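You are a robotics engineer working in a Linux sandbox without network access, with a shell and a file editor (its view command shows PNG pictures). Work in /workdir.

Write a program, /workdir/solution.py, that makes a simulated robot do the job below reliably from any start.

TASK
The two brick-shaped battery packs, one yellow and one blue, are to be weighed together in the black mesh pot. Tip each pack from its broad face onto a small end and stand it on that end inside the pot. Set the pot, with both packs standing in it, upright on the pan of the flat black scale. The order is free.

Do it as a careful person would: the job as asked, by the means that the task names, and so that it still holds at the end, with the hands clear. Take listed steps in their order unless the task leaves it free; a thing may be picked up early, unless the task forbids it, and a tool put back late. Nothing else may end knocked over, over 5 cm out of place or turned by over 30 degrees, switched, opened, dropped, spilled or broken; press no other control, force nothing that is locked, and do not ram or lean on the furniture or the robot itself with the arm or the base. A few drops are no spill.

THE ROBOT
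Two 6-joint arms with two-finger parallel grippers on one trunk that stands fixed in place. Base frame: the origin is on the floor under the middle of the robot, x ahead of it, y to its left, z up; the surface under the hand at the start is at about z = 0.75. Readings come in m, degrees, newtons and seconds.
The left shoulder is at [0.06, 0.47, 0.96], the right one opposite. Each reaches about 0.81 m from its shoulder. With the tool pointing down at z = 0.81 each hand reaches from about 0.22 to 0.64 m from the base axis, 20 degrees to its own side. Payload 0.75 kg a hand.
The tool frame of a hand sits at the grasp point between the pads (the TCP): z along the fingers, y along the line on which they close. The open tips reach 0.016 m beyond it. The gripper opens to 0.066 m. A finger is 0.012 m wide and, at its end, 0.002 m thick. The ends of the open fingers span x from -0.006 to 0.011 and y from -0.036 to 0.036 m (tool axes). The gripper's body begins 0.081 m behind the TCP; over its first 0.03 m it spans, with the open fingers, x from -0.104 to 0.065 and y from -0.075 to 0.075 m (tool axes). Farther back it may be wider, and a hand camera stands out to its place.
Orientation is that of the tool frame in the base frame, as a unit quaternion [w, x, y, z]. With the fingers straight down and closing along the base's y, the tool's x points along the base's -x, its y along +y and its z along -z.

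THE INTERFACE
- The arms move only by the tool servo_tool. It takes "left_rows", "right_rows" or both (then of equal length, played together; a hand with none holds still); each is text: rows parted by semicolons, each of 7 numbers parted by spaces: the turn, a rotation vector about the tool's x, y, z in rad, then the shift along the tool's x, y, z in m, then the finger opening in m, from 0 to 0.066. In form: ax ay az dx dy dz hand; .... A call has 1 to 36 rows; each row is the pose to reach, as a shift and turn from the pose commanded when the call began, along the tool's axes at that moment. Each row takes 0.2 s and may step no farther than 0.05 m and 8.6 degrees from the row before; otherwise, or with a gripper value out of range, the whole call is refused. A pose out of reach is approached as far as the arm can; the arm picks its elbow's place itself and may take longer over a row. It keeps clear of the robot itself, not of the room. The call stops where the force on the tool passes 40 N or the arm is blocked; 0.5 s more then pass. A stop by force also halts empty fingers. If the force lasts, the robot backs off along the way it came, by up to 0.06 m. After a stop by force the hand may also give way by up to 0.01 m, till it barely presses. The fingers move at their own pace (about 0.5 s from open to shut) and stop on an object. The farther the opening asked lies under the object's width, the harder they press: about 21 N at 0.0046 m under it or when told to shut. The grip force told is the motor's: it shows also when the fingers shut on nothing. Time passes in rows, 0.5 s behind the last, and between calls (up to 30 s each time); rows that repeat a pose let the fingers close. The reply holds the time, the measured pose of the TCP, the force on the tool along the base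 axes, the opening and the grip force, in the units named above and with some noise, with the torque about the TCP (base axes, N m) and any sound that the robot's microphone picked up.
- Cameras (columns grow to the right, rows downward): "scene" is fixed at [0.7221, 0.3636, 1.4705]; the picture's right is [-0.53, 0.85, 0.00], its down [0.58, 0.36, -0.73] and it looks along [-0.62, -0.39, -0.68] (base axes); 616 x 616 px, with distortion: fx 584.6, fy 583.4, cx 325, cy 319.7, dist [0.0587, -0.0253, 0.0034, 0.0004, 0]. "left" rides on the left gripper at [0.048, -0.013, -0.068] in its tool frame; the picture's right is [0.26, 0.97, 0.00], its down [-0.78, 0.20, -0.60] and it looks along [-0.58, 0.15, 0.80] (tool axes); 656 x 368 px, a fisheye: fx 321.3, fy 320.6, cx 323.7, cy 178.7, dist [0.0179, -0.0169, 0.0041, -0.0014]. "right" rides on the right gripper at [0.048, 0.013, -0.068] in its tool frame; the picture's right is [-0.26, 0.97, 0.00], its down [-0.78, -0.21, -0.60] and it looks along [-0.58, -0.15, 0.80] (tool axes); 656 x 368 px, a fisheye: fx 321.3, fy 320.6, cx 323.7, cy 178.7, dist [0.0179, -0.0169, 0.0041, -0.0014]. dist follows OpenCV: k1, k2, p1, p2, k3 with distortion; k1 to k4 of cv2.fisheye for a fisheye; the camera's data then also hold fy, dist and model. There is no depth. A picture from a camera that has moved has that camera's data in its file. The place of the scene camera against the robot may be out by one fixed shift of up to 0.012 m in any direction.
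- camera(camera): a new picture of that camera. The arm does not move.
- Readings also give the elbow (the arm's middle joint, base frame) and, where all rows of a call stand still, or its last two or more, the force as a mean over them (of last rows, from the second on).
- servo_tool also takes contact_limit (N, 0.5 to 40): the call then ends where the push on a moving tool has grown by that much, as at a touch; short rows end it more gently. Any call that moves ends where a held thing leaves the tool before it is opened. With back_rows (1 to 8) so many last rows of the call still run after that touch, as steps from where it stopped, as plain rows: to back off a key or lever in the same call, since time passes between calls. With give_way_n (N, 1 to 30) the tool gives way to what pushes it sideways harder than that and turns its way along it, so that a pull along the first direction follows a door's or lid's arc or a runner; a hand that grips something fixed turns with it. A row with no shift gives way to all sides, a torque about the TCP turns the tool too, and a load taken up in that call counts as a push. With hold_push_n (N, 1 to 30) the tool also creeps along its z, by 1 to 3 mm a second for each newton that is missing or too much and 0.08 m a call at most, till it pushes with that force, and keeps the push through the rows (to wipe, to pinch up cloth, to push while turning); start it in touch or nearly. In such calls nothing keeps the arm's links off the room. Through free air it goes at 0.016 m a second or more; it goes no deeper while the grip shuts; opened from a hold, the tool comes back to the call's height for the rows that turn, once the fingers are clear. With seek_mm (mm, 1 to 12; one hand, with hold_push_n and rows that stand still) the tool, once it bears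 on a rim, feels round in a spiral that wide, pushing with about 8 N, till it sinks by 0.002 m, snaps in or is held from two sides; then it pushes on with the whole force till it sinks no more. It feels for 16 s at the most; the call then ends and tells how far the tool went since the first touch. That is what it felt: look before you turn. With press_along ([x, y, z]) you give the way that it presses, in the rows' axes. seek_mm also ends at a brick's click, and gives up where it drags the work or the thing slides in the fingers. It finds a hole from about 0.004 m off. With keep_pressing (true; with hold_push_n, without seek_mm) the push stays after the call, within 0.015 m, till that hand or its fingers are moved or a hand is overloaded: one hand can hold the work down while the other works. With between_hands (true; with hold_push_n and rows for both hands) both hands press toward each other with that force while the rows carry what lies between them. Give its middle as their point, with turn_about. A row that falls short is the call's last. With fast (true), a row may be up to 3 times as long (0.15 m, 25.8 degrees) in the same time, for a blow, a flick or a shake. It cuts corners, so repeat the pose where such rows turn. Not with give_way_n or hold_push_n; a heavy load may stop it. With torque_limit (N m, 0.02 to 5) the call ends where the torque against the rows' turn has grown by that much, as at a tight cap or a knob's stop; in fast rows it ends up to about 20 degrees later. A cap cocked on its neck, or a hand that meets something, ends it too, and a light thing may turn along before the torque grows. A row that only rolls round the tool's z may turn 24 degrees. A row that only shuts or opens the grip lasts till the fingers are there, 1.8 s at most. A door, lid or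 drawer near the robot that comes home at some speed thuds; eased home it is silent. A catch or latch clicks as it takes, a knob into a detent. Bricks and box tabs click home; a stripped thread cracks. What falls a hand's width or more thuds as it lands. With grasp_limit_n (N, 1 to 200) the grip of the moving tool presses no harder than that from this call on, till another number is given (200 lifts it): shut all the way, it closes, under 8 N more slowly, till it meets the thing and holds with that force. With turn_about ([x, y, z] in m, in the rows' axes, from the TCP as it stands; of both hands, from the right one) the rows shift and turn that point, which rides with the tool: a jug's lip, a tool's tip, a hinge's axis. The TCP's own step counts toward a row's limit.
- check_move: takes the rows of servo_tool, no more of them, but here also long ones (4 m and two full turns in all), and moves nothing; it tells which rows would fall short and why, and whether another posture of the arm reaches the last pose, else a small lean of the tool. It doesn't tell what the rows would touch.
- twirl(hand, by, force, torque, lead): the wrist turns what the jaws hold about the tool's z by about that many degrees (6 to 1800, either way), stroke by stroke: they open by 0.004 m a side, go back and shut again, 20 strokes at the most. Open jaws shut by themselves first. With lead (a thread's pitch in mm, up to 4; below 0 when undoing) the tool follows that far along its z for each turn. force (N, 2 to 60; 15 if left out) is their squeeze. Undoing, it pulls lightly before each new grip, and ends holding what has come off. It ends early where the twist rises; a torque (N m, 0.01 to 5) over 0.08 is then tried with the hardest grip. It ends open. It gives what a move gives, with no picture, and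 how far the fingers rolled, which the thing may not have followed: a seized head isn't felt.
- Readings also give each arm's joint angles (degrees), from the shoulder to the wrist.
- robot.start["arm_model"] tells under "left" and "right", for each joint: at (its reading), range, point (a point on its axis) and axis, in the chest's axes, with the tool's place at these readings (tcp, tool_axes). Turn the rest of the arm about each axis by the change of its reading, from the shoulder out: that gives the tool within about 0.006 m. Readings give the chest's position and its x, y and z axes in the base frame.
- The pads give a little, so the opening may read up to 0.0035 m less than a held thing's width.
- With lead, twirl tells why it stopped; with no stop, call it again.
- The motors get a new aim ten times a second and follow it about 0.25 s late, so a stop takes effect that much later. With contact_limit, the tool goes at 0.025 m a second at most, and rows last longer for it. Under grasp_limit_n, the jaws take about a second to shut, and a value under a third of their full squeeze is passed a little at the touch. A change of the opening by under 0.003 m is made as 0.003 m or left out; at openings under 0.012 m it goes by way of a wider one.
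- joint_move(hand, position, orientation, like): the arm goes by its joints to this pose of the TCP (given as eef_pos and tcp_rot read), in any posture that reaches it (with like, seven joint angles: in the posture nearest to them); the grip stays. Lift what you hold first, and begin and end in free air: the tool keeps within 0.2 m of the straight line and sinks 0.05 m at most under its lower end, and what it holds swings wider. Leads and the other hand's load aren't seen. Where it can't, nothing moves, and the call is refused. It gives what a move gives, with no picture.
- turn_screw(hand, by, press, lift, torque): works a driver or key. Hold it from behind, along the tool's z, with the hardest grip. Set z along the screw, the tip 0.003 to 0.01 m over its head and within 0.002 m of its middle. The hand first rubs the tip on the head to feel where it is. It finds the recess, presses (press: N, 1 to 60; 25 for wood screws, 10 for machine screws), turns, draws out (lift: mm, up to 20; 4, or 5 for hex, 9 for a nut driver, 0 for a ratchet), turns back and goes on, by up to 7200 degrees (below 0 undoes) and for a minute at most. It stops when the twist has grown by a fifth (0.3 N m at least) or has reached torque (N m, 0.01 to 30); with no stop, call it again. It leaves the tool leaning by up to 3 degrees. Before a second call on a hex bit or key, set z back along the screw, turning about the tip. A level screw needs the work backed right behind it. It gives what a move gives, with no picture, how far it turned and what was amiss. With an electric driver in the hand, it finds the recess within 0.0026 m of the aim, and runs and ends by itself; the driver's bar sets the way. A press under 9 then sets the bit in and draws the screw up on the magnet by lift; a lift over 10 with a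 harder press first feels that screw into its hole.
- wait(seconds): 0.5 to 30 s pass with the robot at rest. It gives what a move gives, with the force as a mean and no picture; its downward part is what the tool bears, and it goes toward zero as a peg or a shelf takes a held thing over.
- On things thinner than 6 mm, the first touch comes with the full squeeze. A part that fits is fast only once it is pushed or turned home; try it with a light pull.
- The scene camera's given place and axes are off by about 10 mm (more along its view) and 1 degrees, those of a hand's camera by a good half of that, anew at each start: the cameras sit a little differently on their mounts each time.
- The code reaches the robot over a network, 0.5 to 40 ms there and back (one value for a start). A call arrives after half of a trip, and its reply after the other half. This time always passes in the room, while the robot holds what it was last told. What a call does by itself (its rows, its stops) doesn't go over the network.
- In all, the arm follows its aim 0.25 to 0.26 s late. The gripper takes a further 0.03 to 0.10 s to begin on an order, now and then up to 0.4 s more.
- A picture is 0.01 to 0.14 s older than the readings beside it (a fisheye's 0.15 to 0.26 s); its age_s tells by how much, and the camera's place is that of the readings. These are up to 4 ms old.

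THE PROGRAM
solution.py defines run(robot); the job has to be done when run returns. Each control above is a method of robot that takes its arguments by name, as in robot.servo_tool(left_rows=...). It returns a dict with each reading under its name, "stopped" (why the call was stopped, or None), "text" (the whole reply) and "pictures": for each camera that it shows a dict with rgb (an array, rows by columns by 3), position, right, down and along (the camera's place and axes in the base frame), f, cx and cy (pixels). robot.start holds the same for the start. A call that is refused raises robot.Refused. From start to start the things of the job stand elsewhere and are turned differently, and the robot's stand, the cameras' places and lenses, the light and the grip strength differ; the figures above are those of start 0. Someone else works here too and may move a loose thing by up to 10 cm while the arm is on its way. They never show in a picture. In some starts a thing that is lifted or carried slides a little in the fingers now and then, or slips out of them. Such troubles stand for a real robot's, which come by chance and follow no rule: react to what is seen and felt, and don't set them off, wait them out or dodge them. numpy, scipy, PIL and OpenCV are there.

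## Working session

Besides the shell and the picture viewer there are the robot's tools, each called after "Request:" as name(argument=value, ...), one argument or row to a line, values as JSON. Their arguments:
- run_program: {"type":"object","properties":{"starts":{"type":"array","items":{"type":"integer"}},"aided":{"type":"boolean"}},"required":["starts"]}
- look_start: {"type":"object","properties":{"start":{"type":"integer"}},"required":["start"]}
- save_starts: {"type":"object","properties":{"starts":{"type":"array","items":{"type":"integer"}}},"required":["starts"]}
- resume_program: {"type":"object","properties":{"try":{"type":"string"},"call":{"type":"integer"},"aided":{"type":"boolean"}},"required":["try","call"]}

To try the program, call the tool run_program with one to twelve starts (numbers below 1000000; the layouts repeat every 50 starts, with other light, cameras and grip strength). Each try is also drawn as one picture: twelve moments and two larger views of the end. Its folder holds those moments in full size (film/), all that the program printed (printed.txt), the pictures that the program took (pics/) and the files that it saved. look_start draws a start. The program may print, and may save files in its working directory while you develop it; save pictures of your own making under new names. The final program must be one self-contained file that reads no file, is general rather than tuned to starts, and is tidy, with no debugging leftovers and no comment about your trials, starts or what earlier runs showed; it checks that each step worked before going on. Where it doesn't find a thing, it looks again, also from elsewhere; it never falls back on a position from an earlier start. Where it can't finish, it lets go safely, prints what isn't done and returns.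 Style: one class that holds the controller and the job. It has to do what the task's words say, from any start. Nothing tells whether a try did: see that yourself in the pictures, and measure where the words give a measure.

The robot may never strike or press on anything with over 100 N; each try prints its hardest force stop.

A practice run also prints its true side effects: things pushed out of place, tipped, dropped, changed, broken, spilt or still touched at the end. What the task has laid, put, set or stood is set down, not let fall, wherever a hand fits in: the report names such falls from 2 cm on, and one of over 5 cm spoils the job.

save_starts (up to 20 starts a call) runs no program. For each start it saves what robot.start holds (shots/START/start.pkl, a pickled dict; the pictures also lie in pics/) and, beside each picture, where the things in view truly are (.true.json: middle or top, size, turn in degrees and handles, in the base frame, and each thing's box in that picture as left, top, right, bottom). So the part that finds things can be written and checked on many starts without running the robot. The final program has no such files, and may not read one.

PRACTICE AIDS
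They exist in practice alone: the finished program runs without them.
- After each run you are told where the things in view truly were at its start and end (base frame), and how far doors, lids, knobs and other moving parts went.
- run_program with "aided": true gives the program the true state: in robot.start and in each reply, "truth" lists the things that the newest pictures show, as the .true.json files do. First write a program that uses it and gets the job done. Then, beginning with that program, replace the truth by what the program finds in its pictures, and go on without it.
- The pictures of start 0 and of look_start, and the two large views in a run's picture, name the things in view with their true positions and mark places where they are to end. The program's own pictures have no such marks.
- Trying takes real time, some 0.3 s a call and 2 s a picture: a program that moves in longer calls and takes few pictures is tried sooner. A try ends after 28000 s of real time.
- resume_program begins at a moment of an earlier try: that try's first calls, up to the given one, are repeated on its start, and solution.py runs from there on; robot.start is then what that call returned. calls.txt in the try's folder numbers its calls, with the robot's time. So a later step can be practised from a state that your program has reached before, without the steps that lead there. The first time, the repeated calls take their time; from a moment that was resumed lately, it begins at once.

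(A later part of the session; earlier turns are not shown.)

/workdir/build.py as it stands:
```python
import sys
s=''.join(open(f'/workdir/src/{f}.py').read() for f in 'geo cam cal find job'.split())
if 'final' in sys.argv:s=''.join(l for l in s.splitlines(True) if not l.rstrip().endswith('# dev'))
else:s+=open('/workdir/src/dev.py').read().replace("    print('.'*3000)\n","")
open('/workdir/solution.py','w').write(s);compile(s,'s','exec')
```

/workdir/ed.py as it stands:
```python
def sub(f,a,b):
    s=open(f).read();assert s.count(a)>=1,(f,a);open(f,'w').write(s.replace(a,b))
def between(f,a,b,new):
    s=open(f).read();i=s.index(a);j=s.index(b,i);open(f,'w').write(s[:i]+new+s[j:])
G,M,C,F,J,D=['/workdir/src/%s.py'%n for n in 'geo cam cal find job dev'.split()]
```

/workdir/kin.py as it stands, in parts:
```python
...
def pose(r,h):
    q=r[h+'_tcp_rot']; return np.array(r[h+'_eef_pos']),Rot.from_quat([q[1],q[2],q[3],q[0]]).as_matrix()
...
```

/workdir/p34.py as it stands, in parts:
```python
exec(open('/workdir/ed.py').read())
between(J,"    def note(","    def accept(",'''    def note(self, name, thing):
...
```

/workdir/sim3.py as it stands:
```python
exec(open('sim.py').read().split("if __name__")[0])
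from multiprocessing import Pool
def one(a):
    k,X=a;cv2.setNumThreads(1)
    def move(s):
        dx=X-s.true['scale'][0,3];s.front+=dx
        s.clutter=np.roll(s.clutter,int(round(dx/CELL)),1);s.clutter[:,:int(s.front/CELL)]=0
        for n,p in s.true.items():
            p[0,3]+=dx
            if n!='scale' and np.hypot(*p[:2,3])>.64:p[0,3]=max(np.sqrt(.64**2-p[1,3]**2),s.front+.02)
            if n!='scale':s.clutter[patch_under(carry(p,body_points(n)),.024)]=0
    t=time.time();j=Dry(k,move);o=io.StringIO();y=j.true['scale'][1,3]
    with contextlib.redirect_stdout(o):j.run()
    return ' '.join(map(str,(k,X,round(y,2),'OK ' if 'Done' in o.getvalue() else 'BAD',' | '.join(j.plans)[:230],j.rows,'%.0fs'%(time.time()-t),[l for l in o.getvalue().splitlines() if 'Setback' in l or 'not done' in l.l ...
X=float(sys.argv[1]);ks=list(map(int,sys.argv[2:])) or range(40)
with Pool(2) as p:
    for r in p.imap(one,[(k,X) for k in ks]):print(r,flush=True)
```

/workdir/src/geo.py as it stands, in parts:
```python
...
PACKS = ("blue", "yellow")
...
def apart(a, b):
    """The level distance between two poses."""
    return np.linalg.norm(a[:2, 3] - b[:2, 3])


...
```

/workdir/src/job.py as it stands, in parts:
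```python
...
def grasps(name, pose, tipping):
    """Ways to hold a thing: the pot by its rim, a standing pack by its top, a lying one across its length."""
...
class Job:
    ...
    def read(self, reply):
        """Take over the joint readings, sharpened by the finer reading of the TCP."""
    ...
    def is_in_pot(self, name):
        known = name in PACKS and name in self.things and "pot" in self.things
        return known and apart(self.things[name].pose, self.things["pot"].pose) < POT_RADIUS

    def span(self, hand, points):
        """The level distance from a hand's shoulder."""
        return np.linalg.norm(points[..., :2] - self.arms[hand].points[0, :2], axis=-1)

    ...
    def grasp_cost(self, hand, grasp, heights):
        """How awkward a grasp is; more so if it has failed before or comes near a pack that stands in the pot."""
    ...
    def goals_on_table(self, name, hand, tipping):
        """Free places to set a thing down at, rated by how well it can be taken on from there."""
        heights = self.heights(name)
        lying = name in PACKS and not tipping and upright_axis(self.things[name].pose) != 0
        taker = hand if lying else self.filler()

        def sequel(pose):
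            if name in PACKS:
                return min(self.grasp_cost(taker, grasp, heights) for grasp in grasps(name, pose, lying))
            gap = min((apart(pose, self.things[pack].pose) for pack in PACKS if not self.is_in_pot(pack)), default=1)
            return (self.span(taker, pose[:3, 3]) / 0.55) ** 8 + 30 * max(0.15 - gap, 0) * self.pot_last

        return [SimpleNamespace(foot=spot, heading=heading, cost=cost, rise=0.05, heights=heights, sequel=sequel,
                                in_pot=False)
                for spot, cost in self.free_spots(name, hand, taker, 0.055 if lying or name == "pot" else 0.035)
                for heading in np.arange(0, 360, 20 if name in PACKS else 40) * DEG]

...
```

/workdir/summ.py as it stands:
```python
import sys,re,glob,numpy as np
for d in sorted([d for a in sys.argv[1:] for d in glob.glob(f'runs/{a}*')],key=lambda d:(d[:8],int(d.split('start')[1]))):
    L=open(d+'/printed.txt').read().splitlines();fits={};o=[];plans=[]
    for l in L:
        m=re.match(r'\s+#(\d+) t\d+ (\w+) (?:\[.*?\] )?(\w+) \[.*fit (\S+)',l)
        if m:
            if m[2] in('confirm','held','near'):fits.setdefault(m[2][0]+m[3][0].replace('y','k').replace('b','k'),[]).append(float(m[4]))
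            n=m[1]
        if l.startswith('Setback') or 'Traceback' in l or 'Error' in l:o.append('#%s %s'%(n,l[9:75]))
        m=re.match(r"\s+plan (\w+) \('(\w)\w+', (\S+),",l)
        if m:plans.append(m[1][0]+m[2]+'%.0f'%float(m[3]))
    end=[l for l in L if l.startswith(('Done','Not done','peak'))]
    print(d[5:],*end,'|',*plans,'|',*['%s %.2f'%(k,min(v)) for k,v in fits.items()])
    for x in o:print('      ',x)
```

```bash
cd /workdir && python - <<'E'
exec(open('/workdir/ed.py').read())
between(J,'        def sequel(pose):','        return [SimpleNamespace(foot=spot','''        def sequel(pose):
            if name in PACKS:
                return min(self.grasp_cost(taker, grasp, heights) for grasp in grasps(name, pose, lying))
            if apart(pose, self.things[name].pose) < 0.025:
                return np.inf
            gap = min((apart(pose, self.things[pack].pose) for pack in PACKS if not self.is_in_pot(pack)), default=1)
            crowding = 30 * max(0.15 - gap, 0) + 3 * (hand != taker)
            return (self.span(taker, pose[:3, 3]) / 0.55) ** 8 + crowding * self.pot_last

''')
E
python build.py; timeout 280 python sim3.py 0.5 5 10 15 22 27 33 36 38 | cut -c1-260;  timeout 290 python sim3.py 0.45 | cut -c1-200
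```

```text
5 0.5 -0.17 OK  pot:r 5.0(449,-529) | blue:lT 2.2(419,-39) | blue:rI 0.5 | yellow:rT 0.8(479,-409) | yellow:rI 0.4 | pot:r 0.3(518,-170) 738 7s []
10 0.5 -0.12 OK  pot:l 7.5(439,29) | pot:r 4.1(449,-280) | blue:lT 3.0(460,-70) | blue:rI 0.5 | yellow:rT 0.8(490,-379) | yellow:rI 0.4 | pot:r 0.4(518,-120) 846 12s []
15 0.5 -0.12 OK  pot:l 7.3(439,29) | pot:r 3.9(449,-500) | blue:lT 2.7(460,-70) | blue:rI 0.6 | yellow:rT 1.5(519,-379) | yellow:rI 0.5 | pot:r 0.5(518,-120) 886 9s []
22 0.5 -0.17 OK  pot:l 6.5(439,9) | pot:r 3.1(540,-389) | blue:lT 2.5(419,-39) | blue:rI 0.3 | yellow:rT 1.8(449,-430) | yellow:rI 0.4 | pot:r 0.2(518,-170) 870 8s []
27 0.5 -0.17 BAD pot:l 6.7(439,9) | pot:r 3.6(449,-529) 249 5s ['Setback: there is no way to take the blue on', 'Setback: there is no way to take the blue on', 'Setback: there is no way to take the blue on']
33 0.5 -0.17 OK  pot:l 6.5(439,9) | pot:r 4.2(550,-330) | blue:lT 2.4(419,-39) | blue:rI 0.3 | yellow:r 0.9(479,-469) | yellow:rT 0.8(500,-449) | yellow:rI 0.3 | pot:r 0.1(518,-170) 909 9s []
36 0.5 -0.17 OK  pot:r 5.2(569,-389) | blue:lT 1.9(419,-39) | blue:rI 0.4 | yellow:r 0.4(449,-330) | yellow:rT 1.5(469,-389) | yellow:rI 0.4 | pot:r 0.1(518,-170) 816 4s []
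38 0.5 -0.17 OK  pot:r 4.8(569,-330) | blue:lT 2.4(419,-39) | blue:rI 0.4 | yellow:rT 4.4(490,-409) | yellow:rI 0.4 | pot:r 0.1(518,-170) 773 5s []
0 0.45 -0.12 OK  pot:r 1.7(468,-120) | blue:lT 2.7(370,9) | blue:rI 0.8 | yellow:rT 1.4(419,-270) | yellow:rI 0.8 675 3s []
1 0.45 -0.12 OK  pot:r 3.9(468,-120) | blue:lT 2.4(370,9) | blue:rI 0.8 | yellow:rT 0.8(469,-330) | yellow:rI 0.7 627 2s []
2 0.45 -0.12 OK  pot:l 3.3(389,29) | pot:r 0.9(468,-120) | blue:lT 2.7(370,9) | blue:rI 0.8 | yellow:rT 0.9(469,-400) | yellow:rI 0.8 759 7s []
3 0.45 -0.12 OK  pot:r 5.5(468,-120) | blue:lT 2.7(370,9) | blue:rI 0.8 | yellow:rT 1.8(519,-330) | yellow:rI 0.6 632 6s []
4 0.45 -0.12 OK  pot:r 5.4(468,-120) | blue:lT 2.8(370,9) | blue:rI 0.8 | yellow:rT 0.9(509,-389) | yellow:rI 0.8 655 7s []
5 0.45 -0.17 OK  pot:r 1.3(468,-170) | blue:lT 1.8(379,-29) | blue:rI 0.2 | yellow:rT 0.9(469,-409) | yellow:rI 0.4 640 2s []
6 0.45 -0.12 OK  pot:r 5.5(468,-120) | blue:lT 2.4(370,9) | blue:rI 0.8 | yellow:rT 0.8(460,-270) | yellow:rI 0.7 636 5s []
7 0.45 -0.17 OK  pot:r 1.8(468,-170) | blue:lT 1.8(379,-29) | blue:rI 0.2 | yellow:rT 1.8(419,-389) | yellow:rI 0.4 625 2s []
8 0.45 -0.12 OK  pot:r 5.3(468,-120) | blue:lT 2.9(370,9) | blue:rI 0.8 | yellow:rT 1.0(449,-409) | yellow:rI 0.8 643 7s []
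9 0.45 -0.12 OK  pot:r 4.4(468,-120) | blue:lT 2.8(370,9) | blue:rI 0.8 | yellow:rT 0.9(419,-280) | yellow:rI 0.8 655 7s []
10 0.45 -0.12 OK  pot:l 3.4(389,29) | pot:r 0.9(468,-120) | blue:lT 2.8(370,9) | blue:rI 0.8 | yellow:rT 0.9(469,-360) | yellow:rI 0.8 764 7s []
11 0.45 -0.07 OK  pot:l 7.7(400,90) | pot:r 4.1(400,-239) | blue:lT 4.1(409,-50) | blue:rI 0.3 | yellow:rT 1.1(540,-289) | yellow:rI 0.9 | pot:r 0.3(468,-70) 890 13s []
12 0.45 -0.12 OK  pot:r 6.0(468,-120) | blue:lT 2.5(370,9) | blue:rI 0.8 | yellow:rT 0.9(460,-349) | yellow:rI 0.8 670 7s []
13 0.45 -0.12 OK  pot:l 3.5(389,29) | pot:r 0.9(468,-120) | blue:lT 2.7(370,9) | blue:rI 0.8 | yellow:rT 0.8(479,-430) | yellow:rI 0.9 742 7s []
14 0.45 -0.07 OK  pot:l 7.6(400,90) | pot:r 4.4(500,-289) | blue:lT 2.1(409,-50) | blue:rI 0.2 | yellow:rT 1.7(389,-289) | yellow:rI 0.4 | pot:r 0.3(468,-70) 864 14s []
15 0.45 -0.12 OK  pot:r 3.7(468,-120) | blue:lT 2.5(370,9) | blue:rI 0.8 | yellow:rT 1.1(490,-379) | yellow:rI 0.8 623 2s []
16 0.45 -0.12 OK  pot:r 3.1(468,-120) | blue:lT 5.4(370,9) | blue:rI 0.9 | yellow:rT 1.1(419,-289) | yellow:rI 0.8 725 3s []
17 0.45 -0.12 OK  pot:r 1.2(468,-120) | blue:lT 3.1(370,9) | blue:rI 0.9 | yellow:rT 2.4(529,-360) | yellow:rI 0.8 665 2s []
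18 0.45 -0.12 OK  pot:r 3.4(468,-120) | blue:lT 2.7(370,9) | blue:rI 0.8 | yellow:rT 1.3(500,-349) | yellow:rI 0.7 622 2s []
19 0.45 -0.07 OK  pot:r 5.3(490,-239) | blue:lT 2.1(409,-50) | blue:rI 0.2 | yellow:rT 1.0(449,-340) | yellow:rI 0.3 | pot:r 0.2(468,-70) 762 8s []
20 0.45 -0.17 OK  pot:r 2.7(468,-170) | blue:lT 1.4(379,-29) | blue:rI 0.2 | yellow:rT 4.2(439,-330) | yellow:rI 0.3 682 2s []
21 0.45 -0.07 OK  pot:r 5.2(490,-400) | blue:lT 2.1(409,-50) | blue:rI 0.3 | yellow:rT 1.2(449,-300) | yellow:rI 0.4 | pot:r 0.4(468,-70) 703 9s []
22 0.45 -0.17 OK  pot:r 3.0(468,-170) | blue:lT 2.0(379,-29) | blue:rI 0.3 | yellow:r 0.8(430,-340) | yellow:rT 1.4(449,-319) | yellow:rI 0.3 711 3s []
23 0.45 -0.12 OK  pot:r 2.8(468,-120) | blue:lT 3.1(370,9) | blue:rI 0.8 | yellow:rT 0.8(479,-419) | yellow:rI 0.8 647 3s []
24 0.45 -0.12 OK  pot:r 2.1(468,-120) | blue:lT 3.1(370,9) | blue:rI 0.8 | yellow:rT 0.8(509,-340) | yellow:rI 0.7 636 3s []
25 0.45 -0.12 OK  pot:l 3.1(389,29) | pot:r 0.9(468,-120) | blue:lT 2.9(370,9) | blue:rI 0.8 | yellow:rT 0.9(419,-300) | yellow:rI 0.8 743 7s []
26 0.45 -0.12 OK  pot:r 1.0(468,-120) | blue:lT 4.7(370,9) | blue:rI 0.9 | yellow:rT 0.8(479,-419) | yellow:rI 0.7 668 3s []
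27 0.45 -0.17 OK  pot:l 2.4(409,0) | pot:r 0.6(468,-170) | blue:l 2.5(490,200) | blue:lT 1.5(379,-29) | blue:rI 0.2 | yellow:rT 0.9(469,-400) | yellow:rI 0.4 829 6s []
28 0.45 -0.12 OK  pot:l 3.2(389,29) | pot:r 0.9(468,-120) | blue:lT 4.1(370,9) | blue:rI 0.8 | yellow:rT 2.0(500,-280) | yellow:rI 0.7 793 7s []
29 0.45 -0.07 OK  pot:l 7.7(400,90) | pot:r 4.5(400,-370) | blue:lT 2.7(409,-50) | blue:rI 0.4 | yellow:rT 1.5(490,-270) | yellow:rI 0.6 | pot:r 0.4(468,-70) 817 17s []
30 0.45 -0.07 OK  pot:l 7.7(400,90) | pot:r 4.4(400,-340) | blue:lT 2.2(409,-50) | blue:rI 0.4 | yellow:r 0.2(540,-270) | yellow:rT 1.0(490,-300) | yellow:rI 0.5 | pot:r 0.4(468,-70) 955 14s []
31 0.45 -0.12 OK  pot:r 1.8(468,-120) | blue:lT 2.8(370,9) | blue:rI 0.8 | yellow:rT 0.8(479,-430) | yellow:rI 0.8 656 3s []
32 0.45 -0.12 OK  pot:r 2.6(468,-120) | blue:lT 2.6(370,9) | blue:rI 0.8 | yellow:rT 1.0(500,-340) | yellow:rI 0.7 655 3s []
33 0.45 -0.17 OK  pot:r 2.7(468,-170) | blue:lT 1.4(379,-29) | blue:rI 0.2 | yellow:rT 0.8(479,-419) | yellow:rI 0.4 611 2s []
34 0.45 -0.07 OK  pot:l 7.5(400,90) | pot:r 4.9(529,-379) | blue:lT 2.6(409,-50) | blue:rI 0.3 | yellow:rT 1.4(419,-289) | yellow:rI 0.4 | pot:r 0.3(468,-70) 821 17s []
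35 0.45 -0.07 OK  pot:r 6.9(400,-239) | blue:lT 2.1(409,-50) | blue:rI 0.3 | yellow:rT 0.8(460,-360) | yellow:rI 0.4 | pot:r 0.3(468,-70) 731 8s []
36 0.45 -0.17 OK  pot:r 1.5(468,-170) | blue:lT 2.3(379,-29) | blue:rI 0.3 | yellow:rT 1.5(449,-389) | yellow:rI 0.4 656 2s []
37 0.45 -0.07 OK  pot:l 7.7(400,90) | pot:r 4.6(400,-409) | blue:lT 2.3(409,-50) | blue:rI 0.5 | yellow:rT 0.9(479,-280) | yellow:rI 0.6 | pot:r 0.5(468,-70) 843 14s []
38 0.45 -0.17 OK  pot:r 1.3(468,-170) | blue:lT 2.1(379,-29) | blue:rI 0.2 | yellow:rT 1.0(460,-430) | yellow:rI 0.4 635 3s []
39 0.45 -0.12 OK  pot:r 5.0(468,-120) | blue:lT 2.9(370,9) | blue:rI 0.8 | yellow:rT 0.8(439,-310) | yellow:rI 0.8 651 5s []
```

Request:
run_program(
  starts=[30,80,130,35,3],
  aided=true,
)

```text
start 30: the program ran to its end; ended at 571 s after 282 calls; force stops 0; side effects: none; picture: runs/029_start30/film.png
truly, at the start (base frame, m): yellow battery pack middle [0.58, -0.26, 0.76], turned 52.0 degrees; pen pot top [0.551, 0.225, 0.754], turned -25.0 degrees; blue battery pack middle [0.38, 0.278, 0.76], turned 92.0 degrees; pen pot middle [0.551, 0.225, 0.799], turned -25.0 degrees; parts scale pan top [0.518, -0.07, 0.768], turned -90.0 degrees; parts scale tare button middle [0.414, -0.125, 0.769], slid to -0.0 (shut 0.0, open 0.002); parts scale middle [0.5, -0.07, 0.759], turned -90.0 degrees; brushless motor middle [0.648, 0.218, 0.762], turned -70.0 degrees; brushless motor middle [0.662, 0.169, 0.762], turned -25.0 degrees; orange propeller middle [0.655, 0.075, 0.753], turned -62.0 degrees; brushless motor middle [0.699, 0.216, 0.762], turned 60.0 degrees; brushless motor middle [0.681, 0.124, 0.762], turned -170.0 degrees
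truly, at the end (base frame, m): yellow battery pack middle [0.538, -0.072, 0.807], turned -178.0 degrees; pen pot top [0.521, -0.069, 0.772], turned -112.0 degrees; blue battery pack middle [0.502, -0.065, 0.807], turned -178.0 degrees; pen pot middle [0.521, -0.069, 0.817], turned -112.0 degrees; parts scale pan top [0.518, -0.07, 0.768], turned -90.0 degrees; parts scale tare button middle [0.414, -0.125, 0.769], slid to -0.0 (shut 0.0, open 0.002)
truly, parts that move: parts scale tare button slides from 0 (shut) to 2 (open) mm: -0 at the start, -0 to -0 on the way, -0 at the end; printer door turns from 0 (shut) to 115 (open) degrees: 0 at the start, 0 to 0 on the way, 0 at the end; throttle dial turns from 0 (shut) to 180 (open) degrees: 0 at the start, 0 to 0 on the way, 0 at the end; keypad point key slides from 0 (shut) to 1 (open) mm: -0 at the start, -0 to -0 on the way, -0 at the end; keypad zero key slides from 0 (shut) to 1 (open) mm: -0 at the start, -0 to -0 on the way, -0 at the end; keypad three key slides from 0 (shut) to 1 (open) mm: -0 at the start, -0 to -0 on the way, -0 at the end; keypad enter key slides from 0 (shut) to 1 (open) mm: -0 at the start, -0 to -0 on the way, -0 at the end; right arrow key slides from 0 (shut) to 1 (open) mm: -0 at the start, -0 to -0 on the way, -0 at the end
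                                                                                                                                                                                                                                                                                                                                                                                                                                                                                                                                                                                                                                                                                                                                                                                                                                                                                                                                                                                                                                                                                                                                                                                                                                                                                                                                                                                                                                                                                                                                                                                                                                                                                                                                                                                                                                                                                                                                                                                                                                                                                                                                                                                                                                                                                                                                                                                                                                                                                                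                                                                                                  .

start 80: the program ran to its end; ended at 539 s after 267 calls; force stops 0; side effects: none; picture: runs/029_start80/film.png
truly, at the start (base frame, m): yellow battery pack middle [0.58, -0.26, 0.76], turned 52.0 degrees; pen pot top [0.551, 0.225, 0.754], turned -25.0 degrees; blue battery pack middle [0.38, 0.278, 0.76], turned 92.0 degrees; pen pot middle [0.551, 0.225, 0.799], turned -25.0 degrees; parts scale pan top [0.518, -0.07, 0.768], turned -90.0 degrees; parts scale tare button middle [0.414, -0.125, 0.769], slid to -0.0 (shut 0.0, open 0.002); parts scale middle [0.5, -0.07, 0.759], turned -90.0 degrees; orange propeller middle [0.655, 0.075, 0.753], turned -62.0 degrees; orange propeller middle [0.673, 0.027, 0.753], turned 13.0 degrees; brushless motor middle [0.662, 0.169, 0.762], turned -25.0 degrees; brushless motor middle [0.681, 0.124, 0.762], turned -170.0 degrees
truly, at the end (base frame, m): yellow battery pack middle [0.532, -0.063, 0.807], turned -138.0 degrees; pen pot top [0.519, -0.067, 0.772], turned -73.0 degrees; blue battery pack middle [0.507, -0.069, 0.807], turned -138.0 degrees; pen pot middle [0.519, -0.067, 0.817], turned -73.0 degrees; parts scale pan top [0.518, -0.07, 0.768], turned -90.0 degrees; parts scale tare button middle [0.414, -0.125, 0.769], slid to -0.0 (shut 0.0, open 0.002); vented cover middle [0.519, 0.72, 0.796], turned -90.0 degrees; drone frame middle [0.515, 0.737, 0.78], turned -90.0 degrees
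truly, parts that move: parts scale tare button slides from 0 (shut) to 2 (open) mm: -0 at the start, -0 to -0 on the way, -0 at the end; printer door turns from 0 (shut) to 115 (open) degrees: 0 at the start, 0 to 0 on the way, 0 at the end; throttle dial turns from 0 (shut) to 180 (open) degrees: 0 at the start, 0 to 0 on the way, 0 at the end; keypad point key slides from 0 (shut) to 1 (open) mm: -0 at the start, -0 to -0 on the way, -0 at the end; keypad enter key slides from 0 (shut) to 1 (open) mm: -0 at the start, -0 to -0 on the way, -0 at the end; keypad zero key slides from 0 (shut) to 1 (open) mm: -0 at the start, -0 to -0 on the way, -0 at the end; keypad three key slides from 0 (shut) to 1 (open) mm: -0 at the start, -0 to -0 on the way, -0 at the end; right arrow key slides from 0 (shut) to 1 (open) mm: -0 at the start, -0 to -0 on the way, -0 at the end
                                                                                                                                                                                                                                                                                                                                                                                                                                                                                                                                                                                                                                                                                                                                                                                                                                                                                                                                                                                                                                                                                                                                                                                                                                                                                                                                                                                                                                                                                                                                                                               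                                                                                                                                                                                                                                                                                                                                                                                                                                                                                                                                                                                                                                                                                                                                                                                                                                                                                                                                                                                                                   .

start 130: the program ran to its end; ended at 532 s after 261 calls; force stops 0; side effects: none; picture: runs/029_start130/film.png
truly, at the start (base frame, m): yellow battery pack middle [0.58, -0.26, 0.76], turned 52.0 degrees; pen pot top [0.551, 0.225, 0.754], turned -25.0 degrees; blue battery pack middle [0.38, 0.278, 0.76], turned 92.0 degrees; pen pot middle [0.551, 0.225, 0.799], turned -25.0 degrees; parts scale pan top [0.518, -0.07, 0.768], turned -90.0 degrees; parts scale tare button middle [0.414, -0.125, 0.769], slid to -0.0 (shut 0.0, open 0.002); parts scale middle [0.5, -0.07, 0.759], turned -90.0 degrees; orange propeller middle [0.673, 0.027, 0.753], turned 13.0 degrees; orange propeller middle [0.655, 0.075, 0.753], turned -62.0 degrees
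truly, at the end (base frame, m): yellow battery pack middle [0.537, -0.063, 0.807], turned -132.0 degrees; pen pot top [0.521, -0.069, 0.772], turned -73.0 degrees; blue battery pack middle [0.503, -0.071, 0.807], turned -132.0 degrees; pen pot middle [0.521, -0.069, 0.817], turned -73.0 degrees; parts scale pan top [0.518, -0.07, 0.768], turned -90.0 degrees; parts scale tare button middle [0.414, -0.125, 0.769], slid to -0.0 (shut 0.0, open 0.002); vented cover middle [0.519, 0.721, 0.796], turned -90.0 degrees; drone frame middle [0.515, 0.737, 0.78], turned -90.0 degrees
truly, parts that move: parts scale tare button slides from 0 (shut) to 2 (open) mm: -0 at the start, -0 to -0 on the way, -0 at the end; printer door turns from 0 (shut) to 115 (open) degrees: 0 at the start, 0 to 0 on the way, 0 at the end; throttle dial turns from 0 (shut) to 180 (open) degrees: 0 at the start, 0 to 0 on the way, 0 at the end; keypad point key slides from 0 (shut) to 1 (open) mm: -0 at the start, -0 to -0 on the way, -0 at the end; keypad enter key slides from 0 (shut) to 1 (open) mm: -0 at the start, -0 to -0 on the way, -0 at the end; keypad zero key slides from 0 (shut) to 1 (open) mm: -0 at the start, -0 to -0 on the way, -0 at the end; keypad three key slides from 0 (shut) to 1 (open) mm: -0 at the start, -0 to -0 on the way, -0 at the end; right arrow key slides from 0 (shut) to 1 (open) mm: -0 at the start, -0 to -0 on the way, -0 at the end
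                                                                                                                                                                                                                                                                                                                                                                                                                                                                                                                                                                                                                                                                                                                                                                                                                                                                                                                                                                                                                                                                                                                                                                                                                                                                                                                                                                                                                                                                                                                                                                                                                                                                                                                                                                                                                                                                                                                                                                                                                                                                                                                                                                                                                                                                                                                                                                                                                                                                                                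                                                                                                  .

start 35: the program ran to its end; ended at 392 s after 193 calls; force stops 0; side effects: none; picture: runs/029_start35/film.png
truly, at the start (base frame, m): yellow battery pack middle [0.358, -0.357, 0.76], turned -152.0 degrees; pen pot top [0.282, 0.139, 0.754], turned -161.0 degrees; blue battery pack middle [0.327, 0.276, 0.76], turned 118.0 degrees; pen pot middle [0.282, 0.139, 0.799], turned -161.0 degrees; parts scale pan top [0.368, -0.07, 0.768], turned -90.0 degrees; parts scale middle [0.35, -0.07, 0.759], turned -90.0 degrees; parts scale tare button middle [0.264, -0.125, 0.769], slid to -0.0 (shut 0.0, open 0.002); orange propeller middle [0.523, 0.027, 0.753], turned 13.0 degrees; orange propeller middle [0.505, 0.075, 0.753], turned -62.0 degrees; usb stick middle [0.593, 0.045, 0.754], turned -75.0 degrees; brushless motor middle [0.531, 0.124, 0.762], turned -170.0 degrees; brushless motor middle [0.512, 0.169, 0.762], turned -25.0 degrees; brushless motor middle [0.499, 0.218, 0.762], turned -70.0 degrees; throttle dial middle [0.682, -0.176, 0.787], turned to 0.0 degrees (shut 0.0, open 180.0); brushless motor middle [0.549, 0.216, 0.762], turned 60.0 degrees; alcohol spray trigger middle [0.754, 0.035, 0.93], turned to -0.0 degrees (shut 0.0, open 20.0)
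truly, at the end (base frame, m): yellow battery pack middle [0.387, -0.074, 0.807], turned 48.0 degrees; pen pot top [0.371, -0.064, 0.772], turned 116.0 degrees; blue battery pack middle [0.357, -0.051, 0.807], turned 48.0 degrees; pen pot middle [0.371, -0.064, 0.817], turned 116.0 degrees; parts scale pan top [0.368, -0.07, 0.768], turned -90.0 degrees; parts scale tare button middle [0.264, -0.125, 0.769], slid to -0.0 (shut 0.0, open 0.002); brushless motor middle [0.499, 0.218, 0.762], turned -70.0 degrees; brushless motor middle [0.512, 0.169, 0.762], turned -25.0 degrees; brushless motor middle [0.549, 0.216, 0.762], turned 60.0 degrees; parts scale middle [0.35, -0.07, 0.759], turned -90.0 degrees; printer door middle [0.695, -0.572, 0.915], turned to 0.0 degrees (shut 0.0, open 115.0); pliers middle [0.583, -0.678, 0.758], turned -22.0 degrees
truly, parts that move: parts scale tare button slides from 0 (shut) to 2 (open) mm: -0 at the start, -0 to -0 on the way, -0 at the end; throttle dial turns from 0 (shut) to 180 (open) degrees: 0 at the start, 0 to 0 on the way, 0 at the end; alcohol spray trigger turns from 0 (shut) to 20 (open) degrees: -0 at the start, -0 to -0 on the way, -0 at the end; printer door turns from 0 (shut) to 115 (open) degrees: 0 at the start, 0 to 0 on the way, 0 at the end; keypad point key slides from 0 (shut) to 1 (open) mm: -0 at the start, -0 to -0 on the way, -0 at the end; keypad enter key slides from 0 (shut) to 1 (open) mm: -0 at the start, -0 to -0 on the way, -0 at the end; keypad zero key slides from 0 (shut) to 1 (open) mm: -0 at the start, -0 to -0 on the way, -0 at the end; keypad three key slides from 0 (shut) to 1 (open) mm: -0 at the start, -0 to -0 on the way, -0 at the end
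                                                                                                                                                                                                                                                                                                                                                                                                                                                                                                                                                                                                                                                                                                                                                                                                                                                                                                                                                                                                                                                                                                                                                                                                                                                                                                                                                                                                                                                                                                                                                                                                                                                                                                                                                                                                                                                                                                                                                                                                                                                                                                                                                                                                                                                                                                                                                                                                                                                                                                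                                                                                                  .

start 3: the program ran to its end; ended at 436 s after 216 calls; force stops 0; side effects: none; picture: runs/029_start3/film.png
truly, at the start (base frame, m): yellow battery pack middle [0.479, -0.293, 0.76], turned -115.0 degrees; pen pot top [0.412, 0.107, 0.754], turned 176.0 degrees; blue battery pack middle [0.305, 0.344, 0.76], turned -66.0 degrees; pen pot middle [0.412, 0.107, 0.799], turned 176.0 degrees; parts scale pan top [0.418, -0.12, 0.768], turned -90.0 degrees; parts scale middle [0.4, -0.12, 0.759], turned -90.0 degrees; parts scale tare button middle [0.314, -0.175, 0.769], slid to -0.0 (shut 0.0, open 0.002); orange propeller middle [0.573, -0.023, 0.753], turned 13.0 degrees; orange propeller middle [0.555, 0.025, 0.753], turned -62.0 degrees; usb stick middle [0.643, -0.005, 0.754], turned -75.0 degrees; brushless motor middle [0.581, 0.074, 0.762], turned -170.0 degrees; brushless motor middle [0.548, 0.168, 0.762], turned -70.0 degrees; brushless motor middle [0.562, 0.119, 0.762], turned -25.0 degrees; throttle dial middle [0.732, -0.226, 0.787], turned to 0.0 degrees (shut 0.0, open 180.0); brushless motor middle [0.599, 0.166, 0.762], turned 60.0 degrees; alcohol spray trigger middle [0.804, -0.015, 0.93], turned to -0.0 degrees (shut 0.0, open 20.0)
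truly, at the end (base frame, m): yellow battery pack middle [0.408, -0.101, 0.807], turned 133.0 degrees; pen pot top [0.419, -0.117, 0.772], turned -169.0 degrees; blue battery pack middle [0.432, -0.131, 0.807], turned -47.0 degrees; pen pot middle [0.419, -0.117, 0.817], turned -169.0 degrees; parts scale pan top [0.418, -0.12, 0.768], turned -90.0 degrees; parts scale tare button middle [0.314, -0.175, 0.769], slid to -0.0 (shut 0.0, open 0.002); parts scale middle [0.4, -0.12, 0.759], turned -90.0 degrees; brushless motor middle [0.548, 0.168, 0.762], turned -70.0 degrees; wireless mouse middle [0.664, 0.357, 0.765], turned -87.0 degrees
truly, parts that move: parts scale tare button slides from 0 (shut) to 2 (open) mm: -0 at the start, -0 to -0 on the way, -0 at the end; throttle dial turns from 0 (shut) to 180 (open) degrees: 0 at the start, 0 to 0 on the way, 0 at the end; alcohol spray trigger turns from 0 (shut) to 20 (open) degrees: -0 at the start, -0 to -0 on the way, -0 at the end; keypad enter key slides from 0 (shut) to 1 (open) mm: -0 at the start, -0 to -0 on the way, -0 at the end; mouse menu button slides from 0 (shut) to 1 (open) mm: -0 at the start, -0 to -0 on the way, -0 at the end; printer door turns from 0 (shut) to 115 (open) degrees: 0 at the start, 0 to 0 on the way, 0 at the end; keypad point key slides from 0 (shut) to 1 (open) mm: -0 at the start, -0 to -0 on the way, -0 at the end; keypad zero key slides from 0 (shut) to 1 (open) mm: -0 at the start, -0 to -0 on the way, -0 at the end
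                                                                                                                                                                                                                                                                                                                                                                                                                                                                                                                                                                                                                                                                                                                                                                                                                                                                                                                                                                                                                                                                                                                                                                                                                                                                                                                                                                                                                                                                                                                                                                                                                                                                                                                                                                                                                                                                                                                                                                                                                                                                                                                                                                                                                                                                                                                                                                                                                                                                                                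                                                                                                  .
```

```bash
cd /workdir && python summ.py 029 | cut -c1-260; for s in 30 80; do echo == $s; grep -E 'plan|confirm|find|slide|Setback|front|TRUE|leeway|depth' runs/029_start$s/printed.txt | grep -v 'depth' | cut -c1-110 | awk '{$1=$1};1' | head -90; done | head -130
```

```text
029_start3 Done. peak MB 370 | pr4 pr4 bl2 br0 yr1 yr0 | cp 0.42 hp 0.54 cs 0.46 ck 0.49 hk 0.59
       #88 the pot isn't where it was
029_start30 Done. peak MB 364 | pl9 pl9 pr5 bl4 br1 yr2 yr1 yr1 pr1 | cp 0.18 hp 0.46 ck 0.47 hk 0.61 cs 0.39
       #89 the pot isn't where it was
029_start35 Done. peak MB 366 | pl2 bl2 br1 yr1 yr0 | cp 0.51 hp 0.55 cs 0.60 ck 0.58 hk 0.55
029_start80 Done. peak MB 375 | pl9 pr5 bl4 bl4 br1 yr1 yr1 yr0 pr1 | cp 0.51 hp 0.53 ck 0.26 hk 0.63 cs 0.41
       #123 the blue has been moved
029_start130 Done. peak MB 386 | pl9 pr5 bl4 br1 yr1 yr1 yr1 pr1 | cp 0.50 hp 0.55 ck 0.51 hk 0.70 cs 0.39
== 30
#84 t135 find [0.82] scale [503 -68 766] up 2 fit 0.82 err [ 4. 1.5 -1.8] tilt 0
#84 t135 find [0.7] pot [553 226 749] up 2 fit 0.70 err [ 2.5 1.9 -0.5] tilt 0
#84 t135 find [0.73 0.56 0.45] blue [381 278 760] up 2 fit 0.73 err [1.3 0.9 0.1] tilt 0
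#84 t135 find [0.76 0.58 0.53] yellow [ 584 -258 759] up 2 fit 0.76 err [ 4.4 1.9 -0.8] tilt 0
front 0.37 0.39326247708875467
plan pot ('left', 8.85, array([0.43, 0.08, 0.75]), 280, 0)
#87 t174 confirm pot [552 227 752] up 2 fit 0.72 err [1. 3. 2.9] tilt 0
TRUE 89 pen [487 293 799] moved [-64 68 0] tilt 0
#89 t177 confirm pot [543 237 750] up 2 fit 0.18 err [ 56.6 -55.9 0.8] tilt 0
#89 t177 find [0.47] pot [692 77 749] up 2 fit 0.47 err [ 205.9 -215.3 -0.6] tilt 0
Setback: the pot isn't where it was
#93 t186 confirm pot [540 223 747] up 2 fit 0.21 err [ 53.9 -69.6 -2.3] tilt 0
#93 t186 find [0.71] pot [488 295 747] up 2 fit 0.71 err [ 1.8 2.8 -2.5] tilt 0
plan pot ('left', 8.97, array([0.43, 0.08, 0.75]), 240, 0)
#95 t195 confirm pot [488 295 752] up 2 fit 0.74 err [1.7 2.5 2. ] tilt 0
#97 t198 confirm pot [489 294 751] up 2 fit 0.74 err [2.3 1.7 1.1] tilt 0
TRUE 101 pen [485 293 836] moved [-2 0 37] tilt 0
slide pot [-0.45 0.28 1.59] [-0.11 -0.11 -0.08] 0.69 [0.57]
TRUE 103 pen [428 80 822] moved [ -57 -213 -14] tilt 1
slide pot [ 0.04 -0.06 0.15] [-0.21 0.21 0.25] 0.68 [0.67]
TRUE 111 pen [427 78 799] moved [ -1 -2 -23] tilt 0
#111 t224 confirm pot [430 79 752] up 2 fit 0.72 err [3.7 1.1 2.1] tilt 0
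plan pot ('right', 4.65, array([ 0.45, -0.32, 0.75]), 280, 30)
#114 t242 confirm pot [430 78 750] up 2 fit 0.70 err [3.2 0.2 0.4] tilt 0
#116 t244 confirm pot [430 78 750] up 2 fit 0.50 err [3.3 0.9 0.4] tilt 0
#116 t244 find [0.29] pot [500 -13 766] up 2 fit 0.29 err [ 73.4 -91.7 16.2] tilt 0
TRUE 120 pen [429 78 840] moved [ 2 0 41] tilt 2
slide pot [-4.8 1.42 9.55] [ 1.17 0.4 -0.02] 0.52 [0.4]
TRUE 122 pen [ 440 -313 829] moved [ 11 -391 -11] tilt 2
slide pot [-1.73 -0.12 1.94] [-0.5 0.62 0.12] 0.53 [0.48]
TRUE 131 pen [ 445 -312 799] moved [ 5 1 -30] tilt 0
#131 t277 confirm pot [ 449 -310 752] up 2 fit 0.74 err [4.8 1.7 2.4] tilt 0
plan blue ('left', 3.68, array([ 0.47, -0.08, 0.77]), 340, 60)
#134 t289 confirm blue [381 279 761] up 2 fit 0.76 err [1.5 1.6 1.2] tilt 0
#136 t291 confirm blue [381 280 759] up 2 fit 0.75 err [ 1.5 2. -0.4] tilt 0
TRUE 141 blue [380 278 803] moved [ 0 0 43] tilt 0
slide blue [-1.05 -0.53 -1.16] [-0.38 -1.66 0.1 ] 0.65 [0.3]
TRUE 143 blue [467 -79 824] moved [ 87 -357 21] tilt 88
slide blue [ 0.13 0.18 -0.46] [-0.13 -2.26 0.04] 0.72 [0.66]
TRUE 152 blue [468 -82 803] moved [ 1 -3 -21] tilt 90
#152 t322 confirm blue [471 -80 802] up 0 fit 0.66 err [ 3.4 1.3 -0.1] tilt 90
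plan blue ('right', 0.69, array([ 0.44, -0.29, 0.76]), -68, -15)
#155 t334 confirm blue [470 -80 802] up 0 fit 0.77 err [ 2.9 1.7 -0.6] tilt 90
#157 t337 confirm blue [471 -80 802] up 0 fit 0.66 err [ 3.1 1.4 -0.1] tilt 90
TRUE 161 blue [468 -83 843] moved [ 0 -1 40] tilt 91
slide blue [-2.07 -0.03 0.02] [0.26 0.37 0.28] 0.73 [0.35]
TRUE 163 blue [ 515 -283 902] moved [ 47 -200 59] tilt 91
slide blue [ 0.02 -0.25 -0.02] [ 0.62 -0.51 0.4 ] 0.71 [0.67]
#163 t349 confirm pot [ 449 -310 751] up 2 fit 0.74 err [4.1 1.2 1.1] tilt 0
TRUE 169 blue [ 440 -295 893] moved [-75 -12 -9] tilt 91
#169 t357 confirm pot [ 448 -310 752] up 2 fit 0.53 err [4. 1.9 2.9] tilt 0
TRUE 186 blue [ 439 -288 789] moved [ -1 7 -104] tilt 90
TRUE 186 pen [ 445 -308 799] moved [0 4 0] tilt 0
#186 t381 confirm pot [ 450 -306 747] up 2 fit 0.72 err [ 5.3 1.7 -2.3] tilt 0
#186 t381 confirm blue [ 442 -286 785] up 0 fit 0.73 err [ 3.3 2. -4. ] tilt 90
plan yellow None
plan yellow ('right', 1.57, array([ 0.55, -0.42, 0.75]), 80, 0)
#188 t388 confirm yellow [ 584 -257 760] up 2 fit 0.78 err [4.2 2.2 0.6] tilt 0
#190 t391 confirm yellow [ 584 -257 759] up 2 fit 0.79 err [ 4.6 2.6 -0.8] tilt 0
TRUE 195 yellow [ 579 -258 798] moved [-1 2 38] tilt 1
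slide yellow [-1.71 0.44 -3.22] [0.16 1.92 0.23] 0.75 [0.38]
TRUE 197 yellow [ 543 -419 779] moved [ -36 -161 -19] tilt 4
slide yellow [-0.96 -0.15 1.45] [ 0.06 -1.98 0.08] 0.71 [0.71]
TRUE 207 yellow [ 545 -423 760] moved [ 2 -4 -19] tilt 0
#207 t421 confirm yellow [ 550 -421 761] up 2 fit 0.77 err [5. 1.3 1.6] tilt 0
plan yellow ('right', 0.92, array([ 0.54, -0.42, 0.75]), 80, 60)
#210 t430 confirm yellow [ 550 -419 759] up 2 fit 0.77 err [ 5.2 3.2 -0.8] tilt 0
#212 t433 confirm yellow [ 549 -420 757] up 2 fit 0.78 err [ 4.6 2.5 -2.2] tilt 0
TRUE 219 yellow [ 544 -420 797] moved [-1 3 37] tilt 1
slide yellow [ 3.58 -0.09 -1.1 ] [ 0.19 -1.09 -0.21] 0.68 [0.29]
TRUE 222 yellow [ 532 -418 807] moved [-12 2 10] tilt 89
slide yellow [ 0.57 0.4 -0.88] [ 0.69 -2.02 -0.12] 0.66 [0.58]
TRUE 232 yellow [ 535 -420 785] moved [ 3 -2 -22] tilt 90
#232 t469 confirm pot [ 447 -303 749] up 2 fit 0.84 err [ 2.7 4.6 -0.9] tilt 0
#232 t469 confirm yellow [ 541 -418 786] up 0 fit 0.69 err [6. 1.5 1.1] tilt 90
plan yellow ('right', 0.62, array([ 0.46, -0.32, 0.75]), 112, -15)
#234 t476 confirm yellow [ 539 -418 785] up 0 fit 0.72 err [4.9 1.6 0.8] tilt 90
#236 t479 confirm yellow [ 540 -417 786] up 0 fit 0.63 err [5.7 2.6 1.5] tilt 90
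TRUE 241 yellow [ 536 -418 823] moved [ 1 2 38] tilt 91
slide yellow [-0.09 -0.93 2.03] [1.55 0.82 0.68] 0.71 [0.29]
TRUE 243 yellow [ 374 -331 902] moved [-162 87 79] tilt 92
slide yellow [-0.24 -0.57 0.54] [ 0.08 -0.24 -0.29] 0.61 [0.63]
#243 t495 confirm pot [ 449 -306 750] up 2 fit 0.73 err [4.6 1.8 1. ] tilt 0
TRUE 246 yellow [ 450 -325 893] moved [76 6 -9] tilt 92
#246 t500 confirm pot [ 449 -306 751] up 2 fit 0.54 err [4.1 1. 1.9] tilt 0
TRUE 257 yellow [ 451 -324 789] moved [ 1 1 -104] tilt 90
#257 t518 confirm pot [ 450 -306 751] up 2 fit 0.70 err [5.3 1.3 1.8] tilt 0
#257 t518 confirm blue [ 443 -285 785] up 0 fit 0.61 err [ 3.8 1.3 -3. ] tilt 90
#257 t518 confirm yellow [ 454 -322 787] up 0 fit 0.70 err [ 3.7 1.9 -1.1] tilt 90
plan pot ('right', 1.47, array([ 0.52, -0.07, 0.77]), 0, 20)
== 80
#84 t135 find [0.81] scale [503 -68 766] up 2 fit 0.81 err [ 3.3 1.7 -1. ] tilt 0
#84 t135 find [0.7] pot [553 227 749] up 2 fit 0.70 err [ 2.6 2. -0.8] tilt 0
#84 t135 find [0.72 0.55 0.4 ] blue [380 279 759] up 2 fit 0.72 err [ 1. 1.5 -0.1] tilt 0
#84 t135 find [0.7 0.54 0.43] yellow [ 583 -259 761] up 2 fit 0.70 err [3.5 0.7 1.2] tilt 0
front 0.37 0.3927501009154455
plan pot ('left', 9.2, array([0.43, 0.08, 0.75]), 280, 0)
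#87 t174 confirm pot [551 227 752] up 2 fit 0.73 err [0.7 2.7 2.1] tilt 0
#89 t177 confirm pot [552 227 752] up 2 fit 0.72 err [1.3 2.3 2.3] tilt 0
TRUE 93 pen [551 224 839] moved [ 0 -1 40] tilt 0
slide pot [-1.23 -2.64 0.53] [-0.31 -0.42 0.24] 0.69 [0.54]
TRUE 95 pen [428 79 822] moved [-123 -145 -17] tilt 0
slide pot [-0.05 -0.51 -0.23] [-0.1 0.02 0.14] 0.73 [0.7]
TRUE 102 pen [427 79 799] moved [ -1 0 -23] tilt 0
#102 t203 confirm pot [429 81 752] up 2 fit 0.75 err [2.3 2.3 2.8] tilt 0
plan pot ('right', 4.67, array([ 0.45, -0.33, 0.75]), 280, 30)
#105 t220 confirm pot [430 80 751] up 2 fit 0.69 err [3.1 1.9 1.1] tilt 0
#107 t223 confirm pot [428 80 751] up 2 fit 0.53 err [1.8 1.1 1.4] tilt 0
#107 t223 find [0.45 0.23] pot [504 109 748] up 2 fit 0.45 err [77.1 30.6 -1.9] tilt 0
TRUE 111 pen [426 79 838] moved [-1 0 39] tilt 2
slide pot [-2.2 -0.13 0.43] [ 0.44 -0.98 0.11] 0.59 [0.51]
TRUE 113 pen [ 444 -327 824] moved [ 18 -406 -14] tilt 3
slide pot [ 0.64 -0.56 0.15] [-0.48 -0.67 -0.09] 0.54 [0.51]
TRUE 120 pen [ 445 -324 799] moved [ 1 3 -25] tilt 0
#120 t251 confirm pot [ 450 -322 749] up 2 fit 0.69 err [ 5.3 1.4 -0.6] tilt 0
plan blue ('left', 3.68, array([ 0.47, -0.08, 0.77]), 340, 60)
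TRUE 123 blue [446 262 760] moved [ 66 -16 0] tilt 0
#123 t263 confirm blue [375 276 760] up 2 fit 0.26 err [-70.2 14.5 0.5] tilt 0
#123 t263 find [0.74 0.57 0.34] blue [447 263 759] up 2 fit 0.74 err [ 1.6 1.9 -0.1] tilt 0
Setback: the blue has been moved
plan blue ('left', 3.56, array([ 0.47, -0.08, 0.77]), 340, 60)
#125 t267 confirm blue [447 264 759] up 2 fit 0.71 err [ 1.6 2.1 -0.7] tilt 0
#127 t270 confirm blue [447 264 759] up 2 fit 0.71 err [ 1.5 2.1 -0.5] tilt 0
TRUE 135 blue [447 263 799] moved [ 1 1 39] tilt 0
slide blue [-0.48 -0.21 -4.35] [-0.28 -5.46 -0.33] 0.63 [0.31]
TRUE 137 blue [470 -81 825] moved [ 23 -344 26] tilt 85
slide blue [ 0.33 0.12 -0.58] [-0.55 -1.85 0.13] 0.8 [0.71]
TRUE 146 blue [467 -82 803] moved [ -3 -1 -22] tilt 90
#146 t303 confirm blue [469 -79 804] up 0 fit 0.67 err [2.1 2.1 1.6] tilt 90
```

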